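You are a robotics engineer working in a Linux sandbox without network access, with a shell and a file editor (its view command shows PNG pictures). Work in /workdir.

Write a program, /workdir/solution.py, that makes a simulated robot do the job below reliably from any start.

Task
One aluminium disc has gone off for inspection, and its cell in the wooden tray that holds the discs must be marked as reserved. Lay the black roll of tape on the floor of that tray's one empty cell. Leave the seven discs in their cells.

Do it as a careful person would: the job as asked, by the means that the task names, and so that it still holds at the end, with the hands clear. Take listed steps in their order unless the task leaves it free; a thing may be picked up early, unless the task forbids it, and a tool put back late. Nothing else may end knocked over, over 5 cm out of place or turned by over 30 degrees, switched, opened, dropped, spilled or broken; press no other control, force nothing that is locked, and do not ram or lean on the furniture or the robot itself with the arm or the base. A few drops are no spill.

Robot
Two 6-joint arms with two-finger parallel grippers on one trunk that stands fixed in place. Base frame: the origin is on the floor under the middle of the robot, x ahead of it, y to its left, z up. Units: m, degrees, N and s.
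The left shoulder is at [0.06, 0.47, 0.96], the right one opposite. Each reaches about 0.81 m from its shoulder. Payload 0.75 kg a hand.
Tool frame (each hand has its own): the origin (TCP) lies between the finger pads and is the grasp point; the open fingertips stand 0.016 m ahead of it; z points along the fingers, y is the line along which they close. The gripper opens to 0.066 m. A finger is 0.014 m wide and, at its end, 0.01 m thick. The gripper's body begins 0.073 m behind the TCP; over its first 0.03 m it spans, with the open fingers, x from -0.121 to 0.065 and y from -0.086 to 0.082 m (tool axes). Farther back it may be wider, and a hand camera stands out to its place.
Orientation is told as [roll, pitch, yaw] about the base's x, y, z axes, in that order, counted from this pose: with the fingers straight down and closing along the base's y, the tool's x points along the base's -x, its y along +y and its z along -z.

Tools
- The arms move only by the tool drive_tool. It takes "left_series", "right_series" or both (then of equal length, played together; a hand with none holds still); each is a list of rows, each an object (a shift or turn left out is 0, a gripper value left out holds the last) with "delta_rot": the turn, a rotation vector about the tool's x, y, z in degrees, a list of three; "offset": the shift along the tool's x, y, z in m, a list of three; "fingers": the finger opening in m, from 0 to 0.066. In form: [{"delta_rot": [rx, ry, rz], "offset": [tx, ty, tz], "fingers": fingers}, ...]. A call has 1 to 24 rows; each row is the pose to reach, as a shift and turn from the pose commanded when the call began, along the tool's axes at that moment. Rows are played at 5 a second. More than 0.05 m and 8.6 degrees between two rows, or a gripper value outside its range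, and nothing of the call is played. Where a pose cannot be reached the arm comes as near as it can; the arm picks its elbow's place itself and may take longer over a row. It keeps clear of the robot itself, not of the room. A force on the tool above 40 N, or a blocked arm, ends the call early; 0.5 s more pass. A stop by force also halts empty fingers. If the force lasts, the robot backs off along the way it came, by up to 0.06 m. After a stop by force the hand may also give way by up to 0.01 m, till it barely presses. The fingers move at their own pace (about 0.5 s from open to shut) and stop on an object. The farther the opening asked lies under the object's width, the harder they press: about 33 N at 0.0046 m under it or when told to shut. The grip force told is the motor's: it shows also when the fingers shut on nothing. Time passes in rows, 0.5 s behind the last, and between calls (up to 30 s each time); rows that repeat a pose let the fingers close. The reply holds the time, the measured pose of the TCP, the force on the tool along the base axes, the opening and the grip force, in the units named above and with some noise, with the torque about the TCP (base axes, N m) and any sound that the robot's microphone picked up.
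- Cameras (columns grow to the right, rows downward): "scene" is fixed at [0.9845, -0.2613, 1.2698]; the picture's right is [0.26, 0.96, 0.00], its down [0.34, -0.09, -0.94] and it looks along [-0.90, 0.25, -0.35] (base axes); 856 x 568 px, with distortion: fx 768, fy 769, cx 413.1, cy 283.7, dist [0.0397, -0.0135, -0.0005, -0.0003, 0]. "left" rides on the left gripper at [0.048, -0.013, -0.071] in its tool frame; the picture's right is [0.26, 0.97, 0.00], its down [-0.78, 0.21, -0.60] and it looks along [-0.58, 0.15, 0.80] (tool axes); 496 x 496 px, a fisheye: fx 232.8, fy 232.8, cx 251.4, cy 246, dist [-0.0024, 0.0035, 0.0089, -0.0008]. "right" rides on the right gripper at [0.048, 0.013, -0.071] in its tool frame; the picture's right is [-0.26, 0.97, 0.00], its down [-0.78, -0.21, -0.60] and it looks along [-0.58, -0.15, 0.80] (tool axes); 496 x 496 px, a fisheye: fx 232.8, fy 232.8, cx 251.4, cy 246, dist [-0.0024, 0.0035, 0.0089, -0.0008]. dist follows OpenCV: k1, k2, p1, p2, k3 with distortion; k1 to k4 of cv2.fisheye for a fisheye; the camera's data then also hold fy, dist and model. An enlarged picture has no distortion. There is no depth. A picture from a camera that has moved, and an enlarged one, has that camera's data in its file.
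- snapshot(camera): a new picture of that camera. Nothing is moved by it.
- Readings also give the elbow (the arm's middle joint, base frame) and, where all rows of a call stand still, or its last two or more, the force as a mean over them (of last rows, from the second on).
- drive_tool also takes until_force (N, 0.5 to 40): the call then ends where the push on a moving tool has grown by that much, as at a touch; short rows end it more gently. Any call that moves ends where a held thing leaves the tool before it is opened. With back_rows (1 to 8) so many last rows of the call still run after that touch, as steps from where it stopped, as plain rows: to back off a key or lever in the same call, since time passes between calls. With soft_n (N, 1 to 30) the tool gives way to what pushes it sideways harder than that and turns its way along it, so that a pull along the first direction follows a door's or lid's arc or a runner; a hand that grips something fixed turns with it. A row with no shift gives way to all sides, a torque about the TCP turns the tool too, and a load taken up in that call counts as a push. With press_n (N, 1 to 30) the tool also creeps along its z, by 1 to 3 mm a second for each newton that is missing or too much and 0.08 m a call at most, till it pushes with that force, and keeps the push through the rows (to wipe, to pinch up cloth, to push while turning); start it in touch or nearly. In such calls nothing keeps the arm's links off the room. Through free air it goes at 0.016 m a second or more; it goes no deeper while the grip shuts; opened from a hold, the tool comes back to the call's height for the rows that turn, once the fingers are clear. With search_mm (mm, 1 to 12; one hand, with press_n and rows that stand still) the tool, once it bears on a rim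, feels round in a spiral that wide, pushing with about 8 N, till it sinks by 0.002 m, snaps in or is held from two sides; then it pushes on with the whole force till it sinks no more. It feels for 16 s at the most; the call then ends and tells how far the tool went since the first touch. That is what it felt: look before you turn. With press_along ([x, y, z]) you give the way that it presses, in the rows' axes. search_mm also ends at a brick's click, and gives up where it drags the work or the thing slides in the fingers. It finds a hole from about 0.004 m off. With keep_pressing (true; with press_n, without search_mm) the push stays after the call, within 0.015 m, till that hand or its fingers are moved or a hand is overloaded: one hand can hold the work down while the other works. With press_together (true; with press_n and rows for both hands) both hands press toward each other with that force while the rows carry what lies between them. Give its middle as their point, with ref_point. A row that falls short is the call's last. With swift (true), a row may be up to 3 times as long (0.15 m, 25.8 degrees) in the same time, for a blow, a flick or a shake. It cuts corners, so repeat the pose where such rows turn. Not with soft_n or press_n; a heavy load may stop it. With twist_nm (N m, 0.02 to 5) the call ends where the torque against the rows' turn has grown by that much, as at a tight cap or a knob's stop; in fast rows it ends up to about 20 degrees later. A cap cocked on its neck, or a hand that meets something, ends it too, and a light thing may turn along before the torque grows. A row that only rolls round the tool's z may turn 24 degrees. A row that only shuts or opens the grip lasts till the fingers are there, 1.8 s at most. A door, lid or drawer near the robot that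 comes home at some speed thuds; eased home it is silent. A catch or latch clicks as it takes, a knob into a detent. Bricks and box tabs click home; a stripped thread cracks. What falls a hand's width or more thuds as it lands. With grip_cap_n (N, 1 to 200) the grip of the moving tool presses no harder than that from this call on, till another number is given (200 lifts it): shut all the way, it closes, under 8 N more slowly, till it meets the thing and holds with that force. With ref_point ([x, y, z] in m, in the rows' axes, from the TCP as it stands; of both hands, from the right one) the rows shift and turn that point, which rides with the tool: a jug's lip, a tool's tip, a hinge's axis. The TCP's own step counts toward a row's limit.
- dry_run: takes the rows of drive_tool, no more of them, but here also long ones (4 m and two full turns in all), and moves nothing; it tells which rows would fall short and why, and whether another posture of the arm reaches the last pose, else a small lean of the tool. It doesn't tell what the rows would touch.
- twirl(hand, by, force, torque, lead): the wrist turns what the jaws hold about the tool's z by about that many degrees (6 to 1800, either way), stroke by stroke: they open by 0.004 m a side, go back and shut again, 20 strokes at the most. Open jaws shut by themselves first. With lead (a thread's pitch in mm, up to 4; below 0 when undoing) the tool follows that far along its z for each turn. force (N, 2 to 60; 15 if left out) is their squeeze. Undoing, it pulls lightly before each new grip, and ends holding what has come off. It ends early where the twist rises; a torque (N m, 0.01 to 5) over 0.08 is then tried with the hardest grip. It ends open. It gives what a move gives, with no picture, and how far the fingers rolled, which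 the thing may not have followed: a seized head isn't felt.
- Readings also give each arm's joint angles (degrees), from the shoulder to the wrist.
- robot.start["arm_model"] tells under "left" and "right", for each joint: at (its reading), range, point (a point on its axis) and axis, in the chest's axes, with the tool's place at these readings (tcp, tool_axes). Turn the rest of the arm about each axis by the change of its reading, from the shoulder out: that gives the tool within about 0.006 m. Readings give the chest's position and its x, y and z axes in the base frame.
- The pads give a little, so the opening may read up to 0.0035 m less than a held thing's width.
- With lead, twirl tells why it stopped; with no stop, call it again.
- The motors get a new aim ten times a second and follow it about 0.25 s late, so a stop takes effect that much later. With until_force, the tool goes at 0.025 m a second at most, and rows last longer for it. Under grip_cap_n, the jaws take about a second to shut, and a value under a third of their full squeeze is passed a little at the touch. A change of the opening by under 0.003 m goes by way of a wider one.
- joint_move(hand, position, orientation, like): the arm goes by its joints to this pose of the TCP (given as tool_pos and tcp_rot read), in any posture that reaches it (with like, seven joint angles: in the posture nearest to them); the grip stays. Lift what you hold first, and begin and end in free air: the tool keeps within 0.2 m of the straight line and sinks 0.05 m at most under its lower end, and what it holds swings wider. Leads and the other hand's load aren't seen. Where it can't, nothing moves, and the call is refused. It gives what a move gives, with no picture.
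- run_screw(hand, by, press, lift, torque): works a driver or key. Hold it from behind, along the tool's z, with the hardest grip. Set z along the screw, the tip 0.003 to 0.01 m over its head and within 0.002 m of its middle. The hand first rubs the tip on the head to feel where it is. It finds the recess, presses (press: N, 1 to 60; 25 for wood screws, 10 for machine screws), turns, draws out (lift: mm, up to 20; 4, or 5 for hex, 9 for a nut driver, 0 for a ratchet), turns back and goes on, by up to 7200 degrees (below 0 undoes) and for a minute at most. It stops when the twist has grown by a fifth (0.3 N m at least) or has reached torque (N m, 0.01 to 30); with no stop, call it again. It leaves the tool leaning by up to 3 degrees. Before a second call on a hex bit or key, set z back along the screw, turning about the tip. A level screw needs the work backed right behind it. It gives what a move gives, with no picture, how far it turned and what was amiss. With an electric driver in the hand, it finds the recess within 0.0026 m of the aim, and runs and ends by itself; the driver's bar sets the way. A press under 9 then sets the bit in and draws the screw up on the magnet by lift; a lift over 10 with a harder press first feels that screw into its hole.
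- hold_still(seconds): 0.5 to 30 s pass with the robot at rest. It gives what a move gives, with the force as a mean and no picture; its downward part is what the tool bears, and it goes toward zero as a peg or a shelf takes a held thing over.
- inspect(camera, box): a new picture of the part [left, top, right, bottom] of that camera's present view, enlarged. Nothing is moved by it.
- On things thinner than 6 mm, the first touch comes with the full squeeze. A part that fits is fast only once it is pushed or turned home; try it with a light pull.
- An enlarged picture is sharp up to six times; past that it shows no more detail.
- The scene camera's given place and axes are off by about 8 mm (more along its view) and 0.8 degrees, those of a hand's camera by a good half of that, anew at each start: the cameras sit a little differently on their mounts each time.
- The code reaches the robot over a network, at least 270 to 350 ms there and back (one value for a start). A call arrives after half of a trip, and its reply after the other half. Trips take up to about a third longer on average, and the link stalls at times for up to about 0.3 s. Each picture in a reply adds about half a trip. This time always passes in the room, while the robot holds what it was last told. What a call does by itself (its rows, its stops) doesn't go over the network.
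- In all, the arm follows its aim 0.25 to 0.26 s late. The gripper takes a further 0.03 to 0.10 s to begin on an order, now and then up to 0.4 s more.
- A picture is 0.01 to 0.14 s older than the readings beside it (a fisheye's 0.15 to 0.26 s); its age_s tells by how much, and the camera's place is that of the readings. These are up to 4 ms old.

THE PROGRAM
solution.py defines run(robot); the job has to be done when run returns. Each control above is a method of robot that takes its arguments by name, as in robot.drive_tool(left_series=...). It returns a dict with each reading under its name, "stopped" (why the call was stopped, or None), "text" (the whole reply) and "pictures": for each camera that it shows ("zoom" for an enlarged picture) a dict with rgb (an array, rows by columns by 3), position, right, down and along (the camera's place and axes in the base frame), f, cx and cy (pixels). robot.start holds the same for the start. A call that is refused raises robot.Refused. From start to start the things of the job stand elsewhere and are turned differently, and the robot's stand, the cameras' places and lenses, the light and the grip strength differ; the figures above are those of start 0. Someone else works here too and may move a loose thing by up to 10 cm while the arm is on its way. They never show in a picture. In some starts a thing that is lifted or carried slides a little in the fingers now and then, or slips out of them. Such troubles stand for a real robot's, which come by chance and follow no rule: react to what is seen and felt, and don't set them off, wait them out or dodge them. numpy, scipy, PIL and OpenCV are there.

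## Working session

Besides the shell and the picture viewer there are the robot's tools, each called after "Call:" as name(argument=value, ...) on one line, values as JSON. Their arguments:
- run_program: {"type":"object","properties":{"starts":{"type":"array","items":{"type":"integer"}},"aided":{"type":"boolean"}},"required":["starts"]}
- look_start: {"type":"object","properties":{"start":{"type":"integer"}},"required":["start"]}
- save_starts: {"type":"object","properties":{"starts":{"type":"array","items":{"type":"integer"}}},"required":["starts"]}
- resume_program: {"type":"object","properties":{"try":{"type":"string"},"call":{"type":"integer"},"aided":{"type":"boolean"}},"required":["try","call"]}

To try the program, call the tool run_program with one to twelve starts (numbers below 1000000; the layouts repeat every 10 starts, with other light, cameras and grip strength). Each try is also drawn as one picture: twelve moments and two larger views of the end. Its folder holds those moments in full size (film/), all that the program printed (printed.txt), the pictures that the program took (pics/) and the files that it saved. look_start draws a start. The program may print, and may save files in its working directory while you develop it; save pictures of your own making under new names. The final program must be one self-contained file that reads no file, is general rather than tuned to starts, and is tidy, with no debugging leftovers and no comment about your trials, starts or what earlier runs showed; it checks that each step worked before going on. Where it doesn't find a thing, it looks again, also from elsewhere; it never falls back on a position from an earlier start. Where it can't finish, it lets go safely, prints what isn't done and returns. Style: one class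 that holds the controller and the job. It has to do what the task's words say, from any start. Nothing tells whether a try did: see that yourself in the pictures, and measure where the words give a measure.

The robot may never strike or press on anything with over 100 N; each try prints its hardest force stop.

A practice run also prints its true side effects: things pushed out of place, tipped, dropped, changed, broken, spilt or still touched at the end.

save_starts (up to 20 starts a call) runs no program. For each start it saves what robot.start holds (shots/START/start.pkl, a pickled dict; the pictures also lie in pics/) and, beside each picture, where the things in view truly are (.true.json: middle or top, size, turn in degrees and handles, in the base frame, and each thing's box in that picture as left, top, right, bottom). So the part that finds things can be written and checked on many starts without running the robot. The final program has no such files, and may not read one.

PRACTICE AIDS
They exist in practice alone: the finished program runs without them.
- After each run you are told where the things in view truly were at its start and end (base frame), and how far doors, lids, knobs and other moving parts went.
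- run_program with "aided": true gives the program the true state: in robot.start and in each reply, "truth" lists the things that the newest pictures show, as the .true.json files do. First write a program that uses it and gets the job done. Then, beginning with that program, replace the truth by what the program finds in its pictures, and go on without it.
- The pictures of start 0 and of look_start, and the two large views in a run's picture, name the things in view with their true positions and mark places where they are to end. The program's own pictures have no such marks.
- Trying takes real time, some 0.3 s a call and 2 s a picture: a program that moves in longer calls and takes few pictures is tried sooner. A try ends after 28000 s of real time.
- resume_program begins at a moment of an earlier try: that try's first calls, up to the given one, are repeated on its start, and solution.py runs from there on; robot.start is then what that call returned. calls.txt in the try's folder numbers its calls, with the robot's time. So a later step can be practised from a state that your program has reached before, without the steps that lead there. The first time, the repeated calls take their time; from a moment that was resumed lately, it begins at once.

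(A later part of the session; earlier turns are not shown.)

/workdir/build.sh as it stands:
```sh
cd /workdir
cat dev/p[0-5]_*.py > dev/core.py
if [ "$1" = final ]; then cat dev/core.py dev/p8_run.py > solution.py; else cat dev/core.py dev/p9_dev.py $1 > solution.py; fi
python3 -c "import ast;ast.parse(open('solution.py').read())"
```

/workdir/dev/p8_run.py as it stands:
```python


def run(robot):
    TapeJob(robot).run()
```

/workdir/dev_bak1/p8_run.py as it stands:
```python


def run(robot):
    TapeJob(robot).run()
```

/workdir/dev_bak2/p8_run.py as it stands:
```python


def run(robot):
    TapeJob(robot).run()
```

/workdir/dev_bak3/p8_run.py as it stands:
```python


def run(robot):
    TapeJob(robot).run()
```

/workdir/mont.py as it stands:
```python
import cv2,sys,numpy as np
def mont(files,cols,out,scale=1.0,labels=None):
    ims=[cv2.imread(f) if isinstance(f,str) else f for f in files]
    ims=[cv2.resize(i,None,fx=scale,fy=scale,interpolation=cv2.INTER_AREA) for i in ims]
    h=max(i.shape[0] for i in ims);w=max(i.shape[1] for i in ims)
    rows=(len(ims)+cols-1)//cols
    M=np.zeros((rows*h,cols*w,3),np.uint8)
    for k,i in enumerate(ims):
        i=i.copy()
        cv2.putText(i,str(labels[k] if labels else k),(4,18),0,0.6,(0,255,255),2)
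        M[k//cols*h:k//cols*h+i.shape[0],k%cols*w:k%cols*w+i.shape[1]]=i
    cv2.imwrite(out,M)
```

```bash
cd /workdir; for s in 301 305 307 314; do echo == $s; awk '/^PICK True/{f=1} f{print} /^INCELL/{f=0}' runs/038_start$s/log.txt | grep -v "^FIND cell" | cut -c1-185 | awk '/^PICK/{n=0} {n++; if(n<=14) print}' | head -48; done
```

```text
== 301
PICK True 0.0191
  drive #30 r 56.0 by [ 0.  0. 71.] err [ -1.   -0.3 -31.9] 2.9 F [-0.2, 1.6, -7.9] w 0.0001 mg 44 
  drive #31 r 57.0 by [ 1.  0. 32.] err [ -0.6  -0.6 -31.1] 2.9 F [7.4, 11.5, 4.2] w 0.0001 mg 44 stopped in row 1 (right hand): the held thing left the tool; the commanded pose is now 
HOLD None 0.0001
LAY False 0.0001
  drive #33 r 60.3 by [ 0.  0. 35.] err [-0.2 -0.5 -8.8] 0.5 F [-6.0, -9.4, -7.9] w 0.0314 mg 34 
  drive #34 r 61.5 by [0. 0. 9.] err [0.2 0.5 1. ] 0.2 F [-3.8, -6.6, -5.5] w 0.0314 mg 31 
  drive #36 r 65.0 by [-32. -47. 113.] err [ 1.3  0.2 -9.6] 0.9 F [1.5, 1.9, -7.5] w 0.0659 mg 31 
  drive #37 r 67.3 by [ 125. -111.   10.] err [-2.6 -1.5  2.1] 1.4 F [-3.1, -1.3, -7.3] w 0.0659 mg 43 
LOOK v04 #38 right True tool [ 0.507 -0.111  1.113] E [-1.4 -2.5 -2.7] dz 4.2 lens [ 1.7  7.8 -8. ] 0.61 TAPE [0.41, 0.068, 0.909] 0
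FIND roll fisheye (array([0.409, 0.067, 0.909]), 'err', array([-1.1, -0.6,  0.5]), 'sc', 0.79, True, array([0., 0., 1.]))
  drive #40 r 73.0 by [-133.  104.   -2.] err [ 2.2  1.2 -0.5] 1.2 F [-1.6, -4.6, -7.8] w 0.0659 mg 52 
LOOK v05 #41 right True tool [ 0.376 -0.006  1.112] E [-1.5 -2.4 -2.7] dz 5.5 lens [ 1.6  7.7 -8. ] 0.64 TAPE [0.41, 0.068, 0.909] 0
FIND roll fisheye (array([0.41 , 0.068, 0.909]), 'err', array([-0.1, -0.2,  0.5]), 'sc', 0.75, True, array([0., 0., 1.]))
PICK True 0.0197
  drive #67 r 116.6 by [ 0.  0. 72.] err [ -0.3  -0.3 -31.8] 2.9 F [0.2, -0.9, -8.8] w 0.0197 mg 45 
  drive #68 r 118.4 by [ 0.  0. 32.] err [-0.8  0.7 -0.2] 0.4 F [0.0, 0.9, -9.5] w 0.0197 mg 43 
LOOK v08 #69 right True tool [0.422 0.049 0.994] E [-1.9 -2.1 -2.5] dz 4.5 lens [ 1.6  7.7 -8. ] 0.64 TAPE [0.407, 0.073, 0.982] 0
HOLD [ 2.9 25.7 12.4] was [ 6.6 24.5 13.9] lean 35.0 side 0.5 sc 0.77 err [ 2.7 -1.7 -0.6] tilt 1.1
WAY (0.93, 'swing', -15, 'extra', 0.0, array([-1.683,  3.629,  0.   ]))
  drive #70 r 121.1 by [ 17. -16.   0.] err [0.3 1.  2.7] 0.3 F [5.4, 9.0, -5.3] w 0.0195 mg 44 
  drive #71 r 122.6 by [ 17. -16.   0.] err [0.4 0.7 0.5] 0.4 F [13.8, 20.7, -0.3] w 0.0195 mg 45 
  drive #72 r 124.0 by [ 17. -16.   0.] err [-0.7 -0.7 -0.8] 0.2 F [17.4, 23.5, 2.5] w 0.0195 mg 47 
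  drive #73 r 125.5 by [ 17. -16.   0.] err [-0.6 -0.6  0.1] 0.3 F [15.6, 19.2, 1.6] w 0.0195 mg 47 
  drive #74 r 126.9 by [ 17. -16.   0.] err [-0.4 -1.3  2.9] 0.2 F [-3.6, -2.3, -8.9] w 0.0195 mg 46 
  drive #75 r 128.4 by [ 17. -15.   0.] err [-0.2  0.2  9.7] 1.0 F [-9.8, -8.8, -7.0] w 0.0195 mg 43 
  drive #76 r 129.9 by [ 17. -16.   0.] err [-0.1 -0.3 11.9] 1.3 F [-18.3, -16.9, -6.5] w 0.0195 mg 38 
  drive #77 r 131.3 by [ 18. -15.   0.] err [-0.4  1.   0. ] 0.2 F [-20.5, -18.5, -8.0] w 0.0195 mg 28 
== 305
PICK True 0.0198
  drive #33 l 62.0 by [ 0.  0. 71.] err [ -2.7   0.7 -26.1] 2.6 F [-2.2, -0.9, -0.5] w 0.0 mg 141 stopped in row 10 (left hand): the held thing left the tool; the commanded pose is now 
HOLD None 0.0
LAY False 0.0
  drive #35 l 64.9 by [ 0.  0. 30.] err [ -0.3   0.5 -17.5] 1.6 F [0.9, 1.3, -8.0] w 0.031 mg 132 
  drive #36 l 66.1 by [ 0. -1. 17.] err [-0.7  0.1  1.6] 0.2 F [3.9, -1.7, -6.0] w 0.031 mg 131 
  drive #38 l 69.4 by [  0.   0. 111.] err [-1.2  0.9 -1.3] 0.1 F [0.1, -0.2, -8.0] w 0.0659 mg 83 
  drive #39 l 71.1 by [-24. -71.   1.] err [-2.4  3.6 18.2] 2.1 F [-15.1, 13.9, -10.5] w 0.0659 mg 49 
  drive #40 l 72.3 by [  2.  -4. -18.] err [ 0.3 -0.7  2.3] 0.1 F [-13.9, 11.5, -6.2] w 0.0659 mg 47 
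LOOK v04 #41 left True tool [0.531 0.083 1.112] E [-0.4 -2.2  3.8] dz 3.6 lens [-4.6  3.7  3.1] 0.82 TAPE [0.545, 0.126, 0.909] 0
FIND roll fisheye (array([0.548, 0.129, 0.909]), 'err', array([3. , 2.6, 0.5]), 'sc', 0.56, True, array([0., 0., 1.]))
  drive #43 l 77.8 by [-24.  91.  -1.] err [  3.5  -6.3 -13.9] 1.5 F [17.4, -12.3, 6.3] w 0.0659 mg 53 
LOOK v05 #44 left True tool [0.511 0.167 1.095] E [-0.2 -2.3  3.7] dz 2.7 lens [-4.6  3.7  3.1] 0.83 TAPE [0.545, 0.126, 0.909] 0
FIND roll fisheye (array([0.547, 0.129, 0.909]), 'err', array([2. , 2.8, 0.5]), 'sc', 0.75, True, array([0., 0., 1.]))
PICK True 0.0206
  drive #69 l 122.6 by [ 0.  0. 70.] err [ -1.6   2.3 -28. ] 3.1 F [0.6, 0.4, -10.4] w 0.0203 mg 140 
  drive #70 l 124.5 by [ 2. -2. 28.] err [-0.4 -0.5  0.8] 0.2 F [2.8, -4.3, -5.7] w 0.0202 mg 138 
LOOK v08 #71 left True tool [0.556 0.157 0.995] E [ 1.1 -1.6  4. ] dz 3.8 lens [-4.6  3.7  3.1] 0.83 TAPE [0.547, 0.125, 0.983] 3
HOLD [  5.9 -25.2  13.1] was [  9.2 -24.5  11.4] lean 48.5 side -1.0 sc 0.7 err [ 6.2  5.5 -1.4] tilt 3.0
WAY (0.89, 'swing', 15, 'extra', 0.0, array([-0.,  0.,  0.]))
  drive #72 l 127.7 by [ 10. -22.   0.] err [-0.8  2.8 21.3] 2.0 F [-13.2, 10.8, -4.3] w 0.0202 mg 118 
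  drive #73 l 129.3 by [ 10. -23.   0.] err [ 1.4 -0.3 -0.1] 0.2 F [-13.9, 12.7, -3.8] w 0.0202 mg 95 
  drive #74 l 131.0 by [  9. -22.   0.] err [-0.8 -0.7 -0.2] 0.2 F [-15.4, 14.2, -4.8] w 0.0202 mg 73 
  drive #75 l 132.6 by [ 10. -22.   0.] err [-0.5 -0.8  1.5] 0.2 F [-17.6, 14.5, -3.7] w 0.0 mg 50 
  drive #76 l 133.7 by [ 10. -22.   0.] err [-9.1 20.5 -0.8] 1.1 F [9.8, -10.0, 2.7] w 0.0 mg 49 stopped in row 1 (left hand): the held thing left the tool; the commanded pose is now th
  drive #77 l 135.1 by [  9. -21.   0.] err [0.4 2.8 8.2] 0.7 F [-19.2, 18.4, -6.2] w 0.0 mg 27 
  drive #78 l 136.6 by [  7. -22.   0.] err [ 0.  -0.4 -0.5] 0.3 F [-21.0, 20.1, -6.4] w 0.0 mg 4 
LAY False 0.0
PICK True 0.0221
  drive #103 l 188.1 by [ 0.  0. 46.] err [-1.3  2.1  1.4] 0.1 F [-0.4, 1.0, -6.0] w 0.0221 mg 4 
LOOK v14 #104 left True tool [0.587 0.011 1.001] E [-0.2 -2.1  3.8] dz 4.6 lens [-4.6  3.7  3.1] 0.83 TAPE [0.6, 0.025, 0.991] 8
HOLD [ 5.3 24.6  8.6] was [10.3 24.5  9.3] lean 50.4 side -0.2 sc 0.65 err [3.9 4.3 0.1] tilt 8.1
WAY (0.85, 'swing', 30, 'extra', -4.0, array([0., 0., 0.]))
  drive #105 l 190.9 by [-10.  21.   0.] err [ 1.2  0.7 -2.5] 0.4 F [24.3, -22.2, 3.5] w 0.0221 mg 25 
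  drive #106 l 192.4 by [-11.  21.   0.] err [-0.1 -0.2  1.5] 0.3 F [16.4, -14.6, -1.7] w 0.0221 mg 44 
  drive #107 l 193.8 by [-11.  21.   0.] err [ 0.2 -0.6  0.6] 0.4 F [18.2, -16.8, -0.3] w 0.022 mg 60 
  drive #108 l 195.5 by [-11.  21.   0.] err [-0.9 -0.7  1.5] 0.2 F [17.5, -16.1, 0.0] w 0.022 mg 72 
TRAYMOVED False 3
  drive #110 l 197.7 by [ 0.  0. -6.] err [-0.8  0.8  2. ] 0.3 F [14.5, -15.1, 0.8] w 0.022 mg 75 
  drive #111 l 199.2 by [ 0.  0. -5.] err [ 0.4 -0.6  4.2] 0.5 F [12.1, -12.3, 2.4] w 0.022 mg 76 
  drive #112 l 200.6 by [ 0.  0. -5.] err [ 0.4 -0.2  3.9] 0.3 F [5.2, -5.7, 0.6] w 0.022 mg 77 
  drive #113 l 202.1 by [ 0.  0. -5.] err [0. 0. 3.] 0.4 F [7.3, -9.0, 3.5] w 0.022 mg 79 
PICK True 0.0211
  drive #165 l 285.7 by [ 0.  0. 71.] err [ -1.7   3.6 -29. ] 2.8 F [-0.3, 0.7, -9.8] w 0.0204 mg 130 
  drive #166 l 287.5 by [ 2. -4. 29.] err [ 0.2 -0.3  0.7] 0.1 F [6.9, -5.0, -4.2] w 0.0204 mg 125 
LOOK v20 #167 left True tool [0.532 0.093 0.995] E [ 0.1 -2.   4. ] dz 4.9 lens [-4.6  3.7  3.1] 0.83 TAPE [0.547, 0.107, 0.982] 2
HOLD [ 6.3 25.3 11.7] was [ 9.2 24.5 11.4] lean 49.4 side -0.5 sc 0.74 err [ 4.8  3.2 -0.6] tilt 2.4
WAY (0.83, 'swing', -15, 'extra', 0.0, array([3.302, 2.257, 0.   ]))
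== 307
PICK True 0.018
  drive #29 r 54.4 by [ 0.  0. 68.] err [ -0.4  -0.6 -26.2] 2.6 F [-0.7, -2.6, -8.5] w 0.0001 mg 58 
  drive #30 r 55.4 by [ 0.  1. 26.] err [  0.   -0.1 -25.7] 2.4 F [8.4, 10.4, 5.0] w 0.0001 mg 58 stopped in row 1 (right hand): the held thing left the tool; the commanded pose is now 
HOLD None 0.0001
LAY False 0.0001
  drive #32 r 58.3 by [ 0.  0. 30.] err [-1.  -0.9 -7.5] 0.7 F [-7.9, -9.3, -7.0] w 0.0307 mg 49 
  drive #33 r 59.6 by [1. 1. 8.] err [0.2 0.3 0.2] 0.2 F [-7.3, -7.4, -7.3] w 0.0307 mg 46 
  drive #35 r 63.3 by [-29. -35. 113.] err [ 0.8  2.4 -9.9] 0.8 F [0.8, 1.8, -6.1] w 0.0662 mg 31 
  drive #36 r 65.6 by [ 109. -114.   10.] err [ 0.3 -1.   4.2] 0.8 F [10.7, 7.4, 1.2] w 0.0662 mg 48 
LOOK v04 #37 right True tool [ 0.522 -0.161  1.113] E [-0.8  1.8 -2.8] dz -3.4 lens [  2.3   2.4 -14. ] 0.7 TAPE [0.454, -0.006, 0.909] 0
FIND roll fisheye (array([ 0.452, -0.002,  0.909]), 'err', array([-1.8,  4.2,  0.5]), 'sc', 0.82, True, array([0., 0., 1.]))
  drive #39 r 71.4 by [-100.  104.   -3.] err [ 1.  -0.9 -0. ] 0.4 F [11.7, 11.8, 5.7] w 0.0662 mg 55 
LOOK v05 #40 right True tool [ 0.423 -0.058  1.11 ] E [-0.9  1.8 -2.7] dz -3.0 lens [  2.3   2.5 -13.9] 0.71 TAPE [0.454, -0.006, 0.909] 0
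FIND roll fisheye (array([0.451, 0.   , 0.909]), 'err', array([-3.3,  6.2,  0.5]), 'sc', 0.75, True, array([0., 0., 1.]))
PICK True 0.0181
  drive #65 r 114.7 by [ 0.  0. 70.] err [ -1.2  -1.9 -28.8] 2.8 F [-2.4, -3.1, -7.3] w 0.0181 mg 52 
  drive #66 r 116.5 by [ 1.  2. 29.] err [-0.4  0.6 -3.9] 0.7 F [3.5, 6.7, -5.4] w 0.0181 mg 48 
LOOK v08 #67 right True tool [ 0.463 -0.019  0.989] E [ 0.   1.9 -2.5] dz -3.5 lens [  2.3   2.5 -13.9] 0.71 TAPE [0.457, -0.003, 0.976] 1
HOLD [ 1.6 25.9 14.3] was [ 5.5 24.5 14. ] lean 26.6 side -0.3 sc 0.85 err [-4.3  8.2 -0.5] tilt 0.6
WAY (0.98, 'swing', -15, 'extra', 0.0, array([-0.,  0.,  0.]))
  drive #68 r 119.3 by [ 14. -18.   2.] err [0.4 1.2 4.5] 0.7 F [18.2, 22.3, 3.3] w 0.0181 mg 51 
  drive #69 r 120.8 by [ 14. -18.   0.] err [-1.   0.2 -0.2] 0.2 F [18.8, 20.8, 3.1] w 0.0181 mg 54 
  drive #70 r 122.3 by [ 14. -18.   0.] err [ 0.9  0.1 -0.1] 0.3 F [6.5, 7.4, -4.8] w 0.0181 mg 55 
  drive #71 r 123.8 by [ 14. -18.   0.] err [ 0.7 -0.6  1. ] 0.2 F [19.5, 17.4, 2.8] w 0.0181 mg 56 
  drive #72 r 125.2 by [ 14. -18.   0.] err [-0.3  0.5 -0.4] 0.5 F [14.8, 12.6, 0.2] w 0.0181 mg 58 
  drive #73 r 126.7 by [ 14. -18.   0.] err [-1.6 -0.7  0. ] 0.2 F [-0.9, 0.5, -6.6] w 0.0181 mg 59 
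  drive #74 r 128.2 by [ 15. -18.   0.] err [-0.8 -0.6  3.9] 0.6 F [-6.2, -5.0, -7.4] w 0.0181 mg 58 
TRAYMOVED False 6
== 314
PICK True 0.0186
  drive #24 r 47.2 by [ 0.  0. 68.] err [ 0.2 -1.3  8.6] 0.9 F [-7.5, -13.7, -8.3] w 0.0003 mg 8 
HOLD None 0.0003
LAY False 0.0003
  drive #26 r 50.9 by [ 0.  0. 30.] err [-3.6 -5.1 -4.3] 0.4 F [-5.5, -8.4, -8.7] w 0.0308 mg 3 
  drive #27 r 52.1 by [4. 5. 4.] err [-4.2 -5.1 -4.4] 0.5 F [18.1, 30.5, 7.2] w 0.0308 mg 4 
  drive #28 r 53.4 by [4. 5. 4.] err [-5.3 -5.5 -0.4] 0.3 F [13.8, 21.1, 2.2] w 0.0308 mg 4 
  drive #30 r 56.6 by [-45. -53.  78.] err [-0.8 -0.3  4.2] 0.8 F [15.5, 22.9, 8.0] w 0.066 mg 31 
  drive #31 r 59.1 by [ 65. -91.  -4.] err [-0.2 -1.2 -1.7] 0.8 F [10.7, 9.9, 2.1] w 0.066 mg 58 
LOOK v04 #32 right True tool [ 0.496 -0.127  1.106] E [ 2.1 -0.5  0.4] dz 1.8 lens [-4.6  4.9  0.1] 0.67 TAPE [0.51, 0.04, 0.909] 0
FIND roll fisheye (array([0.511, 0.038, 0.909]), 'err', array([ 1.4, -2.3,  0.5]), 'sc', 0.76, True, array([0., 0., 1.]))
  drive #34 r 64.5 by [-47.  78.   4.] err [ 0.1 -1.7  2.1] 0.4 F [12.2, 11.4, 4.5] w 0.066 mg 64 
LOOK v05 #35 right True tool [ 0.449 -0.052  1.11 ] E [ 1.7 -0.5  0.3] dz 0.6 lens [-4.6  4.9  0.2] 0.7 TAPE [0.51, 0.04, 0.909] 0
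FIND roll fisheye (array([0.512, 0.035, 0.909]), 'err', array([ 2.5, -4.8,  0.5]), 'sc', 0.75, True, array([0., 0., 1.]))
PICK True 0.0193
  drive #65 l 124.8 by [ 0.  0. 69.] err [ -1.6   2.  -31.2] 3.1 F [-1.7, 1.7, -9.6] w 0.0192 mg 105 
  drive #66 l 126.6 by [ 2. -2. 31.] err [ 0.2  0.7 -1.7] 0.1 F [1.0, 0.2, -8.8] w 0.0191 mg 103 
LOOK v10 #67 left True tool [0.49  0.027 0.991] E [ 0.4  0.3 -3.5] dz 1.7 lens [ 4.4 -3.   5.1] 0.69 TAPE [0.513, 0.04, 0.977] 2
HOLD [ 6.5 25.6 14. ] was [ 8.2 24.5 12.7] lean 45.1 side 0.0 sc 0.68 err [0.6 0.4 0.3] tilt 1.8
WAY (0.88, 'swing', -15, 'extra', 0.0, array([0., 0., 0.]))
  drive #68 l 129.3 by [  5. -20.   1.] err [-0.9  1.7 27.3] 2.6 F [-14.4, 17.0, -5.8] w 0.0191 mg 85 
  drive #69 l 130.8 by [  4. -19.   0.] err [-0.7 -1.  -1.1] 0.3 F [-16.0, 16.8, -6.9] w 0.0191 mg 66 
  drive #70 l 132.2 by [  5. -19.   0.] err [ 1.2 -0.3  0.6] 0.3 F [-19.1, 19.5, -7.0] w 0.0191 mg 45 
  drive #71 l 133.6 by [  4. -19.   0.] err [1.3 1.3 0.2] 0.5 F [-21.4, 22.8, -7.3] w 0.0191 mg 25 
  drive #72 l 135.0 by [  3. -20.   0.] err [ 0.4 -0.5 -0.6] 0.3 F [-21.3, 24.0, -7.6] w 0.0189 mg 3 
TRAYMOVED False 3
  drive #74 l 137.4 by [  2.  -2. -10.] err [-0.7 -0.6  2.2] 0.1 F [-5.9, 7.5, 0.0] w 0.0189 mg 3 
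  drive #75 l 138.8 by [ 0.  0. -8.] err [ 0.6 -1.1 -7.1] 0.5 F [5.7, -6.1, 3.3] w 0.0189 mg 5 
```

```bash
cd /workdir; sh build.sh final; wc -l solution.py; awk 'length>100' solution.py; python3 -m pyflakes solution.py 2>&1 | head; python3 - <<'E'
import re,ast
s=open('solution.py').read()
t=ast.parse(s)
cls=[n for n in t.body if isinstance(n,ast.ClassDef)][0]
names=[n.name for n in cls.body if isinstance(n,ast.FunctionDef)]
for n in cls.body:
    if isinstance(n,ast.Assign):
        for x in ast.walk(n.targets[0]):
            if isinstance(x,ast.Name): names.append(x.id)
print('unused',[n for n in names if len(re.findall(r'\b'+n+r'\b',s))<2])
for f in ast.walk(t):
    if isinstance(f,ast.FunctionDef):
        st={x.id for x in ast.walk(f) if isinstance(x,ast.Name) and isinstance(x.ctx,ast.Store)}|{a.arg for a in f.args.args}
        ld={x.id for x in ast.walk(f) if isinstance(x,ast.Name) and isinstance(x.ctx,ast.Load)}
        if st-ld-{'_','self'}: print(f.name,st-ld-{'_'})
print(re.findall(r'open\(|pickle|truth|print\(',s))
E
sed -n '36,50p' solution.py
```

```text
1139 solution.py
python3.13: No module named pyflakes
unused ['__init__']
['print(', 'print(']
    CARRY, HOVER = 0.968, 0.956  # heights of the roll's underside on its way
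    WIDE, PINCH, RELEASE, HELD = 0.066, 0.040, 0.031, (0.011, 0.028)  # finger openings
    SEARCH_MATCH, TRACK_MATCH = 0.69, 0.48  # least scores to find the roll and to follow it
    GLARE = np.log(255)  # light at which a picture has lost its colour
    LEANING, STEEP = np.cos(np.radians([25, 66]))  # upward part of a tilted roll's axis
    ATTEMPTS = 14

    UP = np.array([0.0, 0.0, 1.0])
    DOWN = np.diag([-1.0, 1.0, -1.0])  # tool axes with the fingers straight down
    # ------------------------------------------------------------------ geometry

    @staticmethod
    def turn(vector):
        return Rotation.from_rotvec(vector).as_matrix()
```

```bash
cd /workdir; sed -i '1i\\' dev/p1_cam.py; sh build.sh final; sed -n '42,48p' solution.py; grep -n -B2 "# -------" solution.py | head -40; cp solution.py final_v2.py; cp -r dev dev_bak4
```

```text
    UP = np.array([0.0, 0.0, 1.0])
    DOWN = np.diag([-1.0, 1.0, -1.0])  # tool axes with the fingers straight down

    # ------------------------------------------------------------------ geometry

    @staticmethod
44-    DOWN = np.diag([-1.0, 1.0, -1.0])  # tool axes with the fingers straight down
45-
46:    # ------------------------------------------------------------------ geometry
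--
79-        return best, scores.max()
80-
81:    # ------------------------------------------------------------------ pictures
--
190-        return best
191-
192:    # ------------------------------------------------------------------ finding the cell
--
292-                    places=places[on_grid])
293-
294:    # ------------------------------------------------------------------ finding the roll
--
424-        return roll["p"] + radius * self.spokes(24) @ self.align(self.UP, roll["n"]).T
425-
426:    # ------------------------------------------------------------------ the hand and its camera
--
535-        return view
536-
537:    # ------------------------------------------------------------------ moving
--
697-                yield self.look(hand)
698-
699:    # ------------------------------------------------------------------ planning
--
866-                   key=lambda hand: np.linalg.norm(places - self.SHOULDER[hand], axis=1).max())
867-
868:    # ------------------------------------------------------------------ the job
```

Call:
run_program(starts=[400,401,402,403,404,405,406,407,408,409])

```text
start 400: the program ran to its end; ended at 114 s after 66 calls; force stops 0; side effects: none; picture: runs/039_start400/film.png
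truly, at the start (base frame, m): insulating tape roll middle [0.355, -0.042, 0.909], turned 111.0 degrees; disc tray cell 1 top [0.471, -0.139, 0.928], turned -45.0 degrees; plywood disc middle [0.511, 0.115, 0.912], turned -45.0 degrees; aluminium disc middle [0.554, -0.222, 0.937], turned -45.0 degrees; aluminium disc middle [0.552, -0.057, 0.937], turned -5.0 degrees; aluminium disc middle [0.634, 0.024, 0.937], turned 35.0 degrees; aluminium disc middle [0.636, -0.141, 0.937], turned -5.0 degrees; plywood box middle [0.621, 0.218, 0.975], turned -45.0 degrees; disc tray middle [0.635, -0.058, 0.92], turned -45.0 degrees
truly, at the end (base frame, m): insulating tape roll middle [0.473, -0.137, 0.937], turned 65.0 degrees; disc tray cell 1 top [0.471, -0.139, 0.928], turned -45.0 degrees; aluminium disc middle [0.554, -0.222, 0.937], turned -45.0 degrees
Done: the roll of tape lies on the floor of the empty cell.

start 401: the program ran to its end; ended at 258 s after 154 calls; force stops 0; side effects: none; picture: runs/039_start401/film.png
truly, at the start (base frame, m): insulating tape roll middle [0.399, 0.071, 0.909], turned -53.0 degrees; disc tray cell 1 top [0.555, -0.054, 0.928], turned -45.0 degrees; plywood disc middle [0.595, 0.199, 0.912], turned -45.0 degrees; aluminium disc middle [0.639, -0.138, 0.937], turned -45.0 degrees; aluminium disc middle [0.636, 0.027, 0.937], turned -5.0 degrees
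truly, at the end (base frame, m): insulating tape roll middle [0.551, -0.062, 0.937], turned -12.0 degrees; disc tray cell 1 top [0.555, -0.054, 0.928], turned -45.0 degrees
Done: the roll of tape lies on the floor of the empty cell.

start 402: the program ran to its end; ended at 117 s after 70 calls; force stops 0; side effects: none; picture: runs/039_start402/film.png
truly, at the start (base frame, m): insulating tape roll middle [0.355, -0.003, 0.909], turned -44.0 degrees; disc tray cell 1 top [0.475, -0.134, 0.928], turned -45.0 degrees; plywood disc middle [0.515, 0.12, 0.912], turned -45.0 degrees; aluminium disc middle [0.556, -0.053, 0.937], turned -5.0 degrees; aluminium disc middle [0.559, -0.218, 0.937], turned -45.0 degrees; aluminium disc middle [0.638, 0.028, 0.937], turned 35.0 degrees; plywood box middle [0.625, 0.222, 0.975], turned -45.0 degrees; aluminium disc middle [0.64, -0.136, 0.937], turned -5.0 degrees; disc tray middle [0.639, -0.054, 0.92], turned -45.0 degrees
truly, at the end (base frame, m): insulating tape roll middle [0.478, -0.139, 0.937], turned -13.0 degrees; disc tray cell 1 top [0.475, -0.134, 0.928], turned -45.0 degrees; aluminium disc middle [0.559, -0.218, 0.937], turned -45.0 degrees
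Done: the roll of tape lies on the floor of the empty cell.

start 403: the program ran to its end; ended at 107 s after 64 calls; force stops 0; side effects: none; picture: runs/039_start403/film.png
truly, at the start (base frame, m): insulating tape roll middle [0.383, -0.001, 0.909], turned -101.0 degrees; disc tray cell 1 top [0.516, -0.093, 0.928], turned -45.0 degrees; plywood disc middle [0.556, 0.161, 0.912], turned -45.0 degrees; aluminium disc middle [0.598, -0.012, 0.937], turned -5.0 degrees; aluminium disc middle [0.6, -0.177, 0.937], turned -45.0 degrees; aluminium disc middle [0.679, 0.07, 0.937], turned 35.0 degrees
truly, at the end (base frame, m): insulating tape roll middle [0.517, -0.097, 0.937], turned -151.0 degrees; disc tray cell 1 top [0.516, -0.093, 0.928], turned -45.0 degrees
Done: the roll of tape lies on the floor of the empty cell.

start 404: the program ran to its end; ended at 142 s after 83 calls; force stops 0; side effects: none; picture: runs/039_start404/film.png
truly, at the start (base frame, m): insulating tape roll middle [0.482, 0.055, 0.909], turned 98.0 degrees; disc tray cell 1 top [0.544, -0.066, 0.928], turned -45.0 degrees; aluminium disc middle [0.627, -0.149, 0.937], turned -45.0 degrees; plywood disc middle [0.584, 0.188, 0.912], turned -45.0 degrees; aluminium disc middle [0.625, 0.016, 0.937], turned -5.0 degrees; aluminium disc middle [0.709, -0.068, 0.937], turned -5.0 degrees
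truly, at the end (base frame, m): insulating tape roll middle [0.544, -0.066, 0.937], turned 70.0 degrees; disc tray cell 1 top [0.544, -0.066, 0.928], turned -45.0 degrees
Done: the roll of tape lies on the floor of the empty cell.

start 405: the program ran to its end; ended at 181 s after 105 calls; force stops 0; side effects: none; picture: runs/039_start405/film.png
truly, at the start (base frame, m): insulating tape roll middle [0.546, 0.13, 0.909], turned 1.0 degrees; disc tray cell 1 top [0.606, -0.004, 0.928], turned -45.0 degrees; plywood disc middle [0.646, 0.25, 0.912], turned -45.0 degrees; aluminium disc middle [0.689, -0.087, 0.937], turned -45.0 degrees; aluminium disc middle [0.687, 0.078, 0.937], turned -5.0 degrees
truly, at the end (base frame, m): insulating tape roll middle [0.603, -0.005, 0.937], turned 26.0 degrees; disc tray cell 1 top [0.606, -0.004, 0.928], turned -45.0 degrees
Done: the roll of tape lies on the floor of the empty cell.

start 406: the program ran to its end; ended at 106 s after 65 calls; force stops 0; side effects: none; picture: runs/039_start406/film.png
truly, at the start (base frame, m): insulating tape roll middle [0.477, -0.218, 0.909], turned 128.0 degrees; disc tray cell 1 top [0.566, -0.114, 0.928], turned -45.0 degrees; plywood disc middle [0.607, 0.14, 0.912], turned -45.0 degrees; aluminium disc middle [0.648, -0.033, 0.937], turned -5.0 degrees; aluminium disc middle [0.65, -0.197, 0.937], turned -45.0 degrees
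truly, at the end (base frame, m): insulating tape roll middle [0.566, -0.117, 0.937], turned 115.0 degrees; disc tray cell 1 top [0.566, -0.114, 0.928], turned -45.0 degrees
Done: the roll of tape lies on the floor of the empty cell.

start 407: the program ran to its end; ended at 116 s after 69 calls; force stops 0; side effects: none; picture: runs/039_start407/film.png
truly, at the start (base frame, m): insulating tape roll middle [0.426, -0.005, 0.909], turned -45.0 degrees; disc tray cell 1 top [0.559, -0.121, 0.928], turned -45.0 degrees; plywood disc middle [0.6, 0.133, 0.912], turned -45.0 degrees; aluminium disc middle [0.643, -0.204, 0.937], turned -45.0 degrees; aluminium disc middle [0.641, -0.039, 0.937], turned -5.0 degrees
truly, at the end (base frame, m): insulating tape roll middle [0.563, -0.126, 0.937], turned -83.0 degrees; disc tray cell 1 top [0.559, -0.121, 0.928], turned -45.0 degrees
Done: the roll of tape lies on the floor of the empty cell.

start 408: the program ran to its end; ended at 120 s after 69 calls; force stops 0; side effects: none; picture: runs/039_start408/film.png
truly, at the start (base frame, m): insulating tape roll middle [0.269, -0.055, 0.909], turned 54.0 degrees; disc tray cell 1 top [0.518, -0.092, 0.928], turned -45.0 degrees; aluminium disc middle [0.601, -0.175, 0.937], turned -45.0 degrees; plywood disc middle [0.558, 0.162, 0.912], turned -45.0 degrees; aluminium disc middle [0.599, -0.011, 0.937], turned -5.0 degrees; aluminium disc middle [0.682, -0.094, 0.937], turned -5.0 degrees; aluminium disc middle [0.68, 0.071, 0.937], turned 35.0 degrees; disc tray middle [0.682, -0.011, 0.92], turned -45.0 degrees
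truly, at the end (base frame, m): insulating tape roll middle [0.521, -0.096, 0.937], turned -10.0 degrees; disc tray cell 1 top [0.518, -0.092, 0.928], turned -45.0 degrees
Done: the roll of tape lies on the floor of the empty cell.

start 409: the program ran to its end; ended at 154 s after 89 calls; force stops 0; side effects: none; picture: runs/039_start409/film.png
truly, at the start (base frame, m): insulating tape roll middle [0.327, 0.239, 0.909], turned -58.0 degrees; disc tray cell 1 top [0.481, 0.253, 0.928], turned 0.0 degrees; plywood disc middle [0.33, 0.461, 0.912], turned 0.0 degrees; aluminium disc middle [0.481, 0.368, 0.937], turned 40.0 degrees; aluminium disc middle [0.481, 0.483, 0.937], turned 80.0 degrees; plywood box middle [0.335, 0.611, 0.975], turned 0.0 degrees; disc tray middle [0.54, 0.426, 0.92], turned 0.0 degrees; aluminium disc middle [0.599, 0.368, 0.937], turned 40.0 degrees; aluminium disc middle [0.599, 0.253, 0.937], turned 0.0 degrees; aluminium disc middle [0.599, 0.483, 0.937], turned 80.0 degrees
truly, at the end (base frame, m): insulating tape roll middle [0.484, 0.25, 0.937], turned -75.0 degrees; disc tray cell 1 top [0.481, 0.253, 0.928], turned 0.0 degrees; plywood disc middle [0.33, 0.461, 0.912], turned 0.0 degrees; aluminium disc middle [0.481, 0.368, 0.937], turned 40.0 degrees; plywood box middle [0.335, 0.611, 0.975], turned 0.0 degrees; aluminium disc middle [0.481, 0.483, 0.937], turned 80.0 degrees; disc tray middle [0.54, 0.426, 0.92], turned 0.0 degrees; aluminium disc middle [0.481, 0.598, 0.937], turned 120.0 degrees; aluminium disc middle [0.599, 0.368, 0.937], turned 40.0 degrees; aluminium disc middle [0.599, 0.253, 0.937], turned 0.0 degrees; aluminium disc middle [0.599, 0.483, 0.937], turned 80.0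 degrees
Done: the roll of tape lies on the floor of the empty cell.
```

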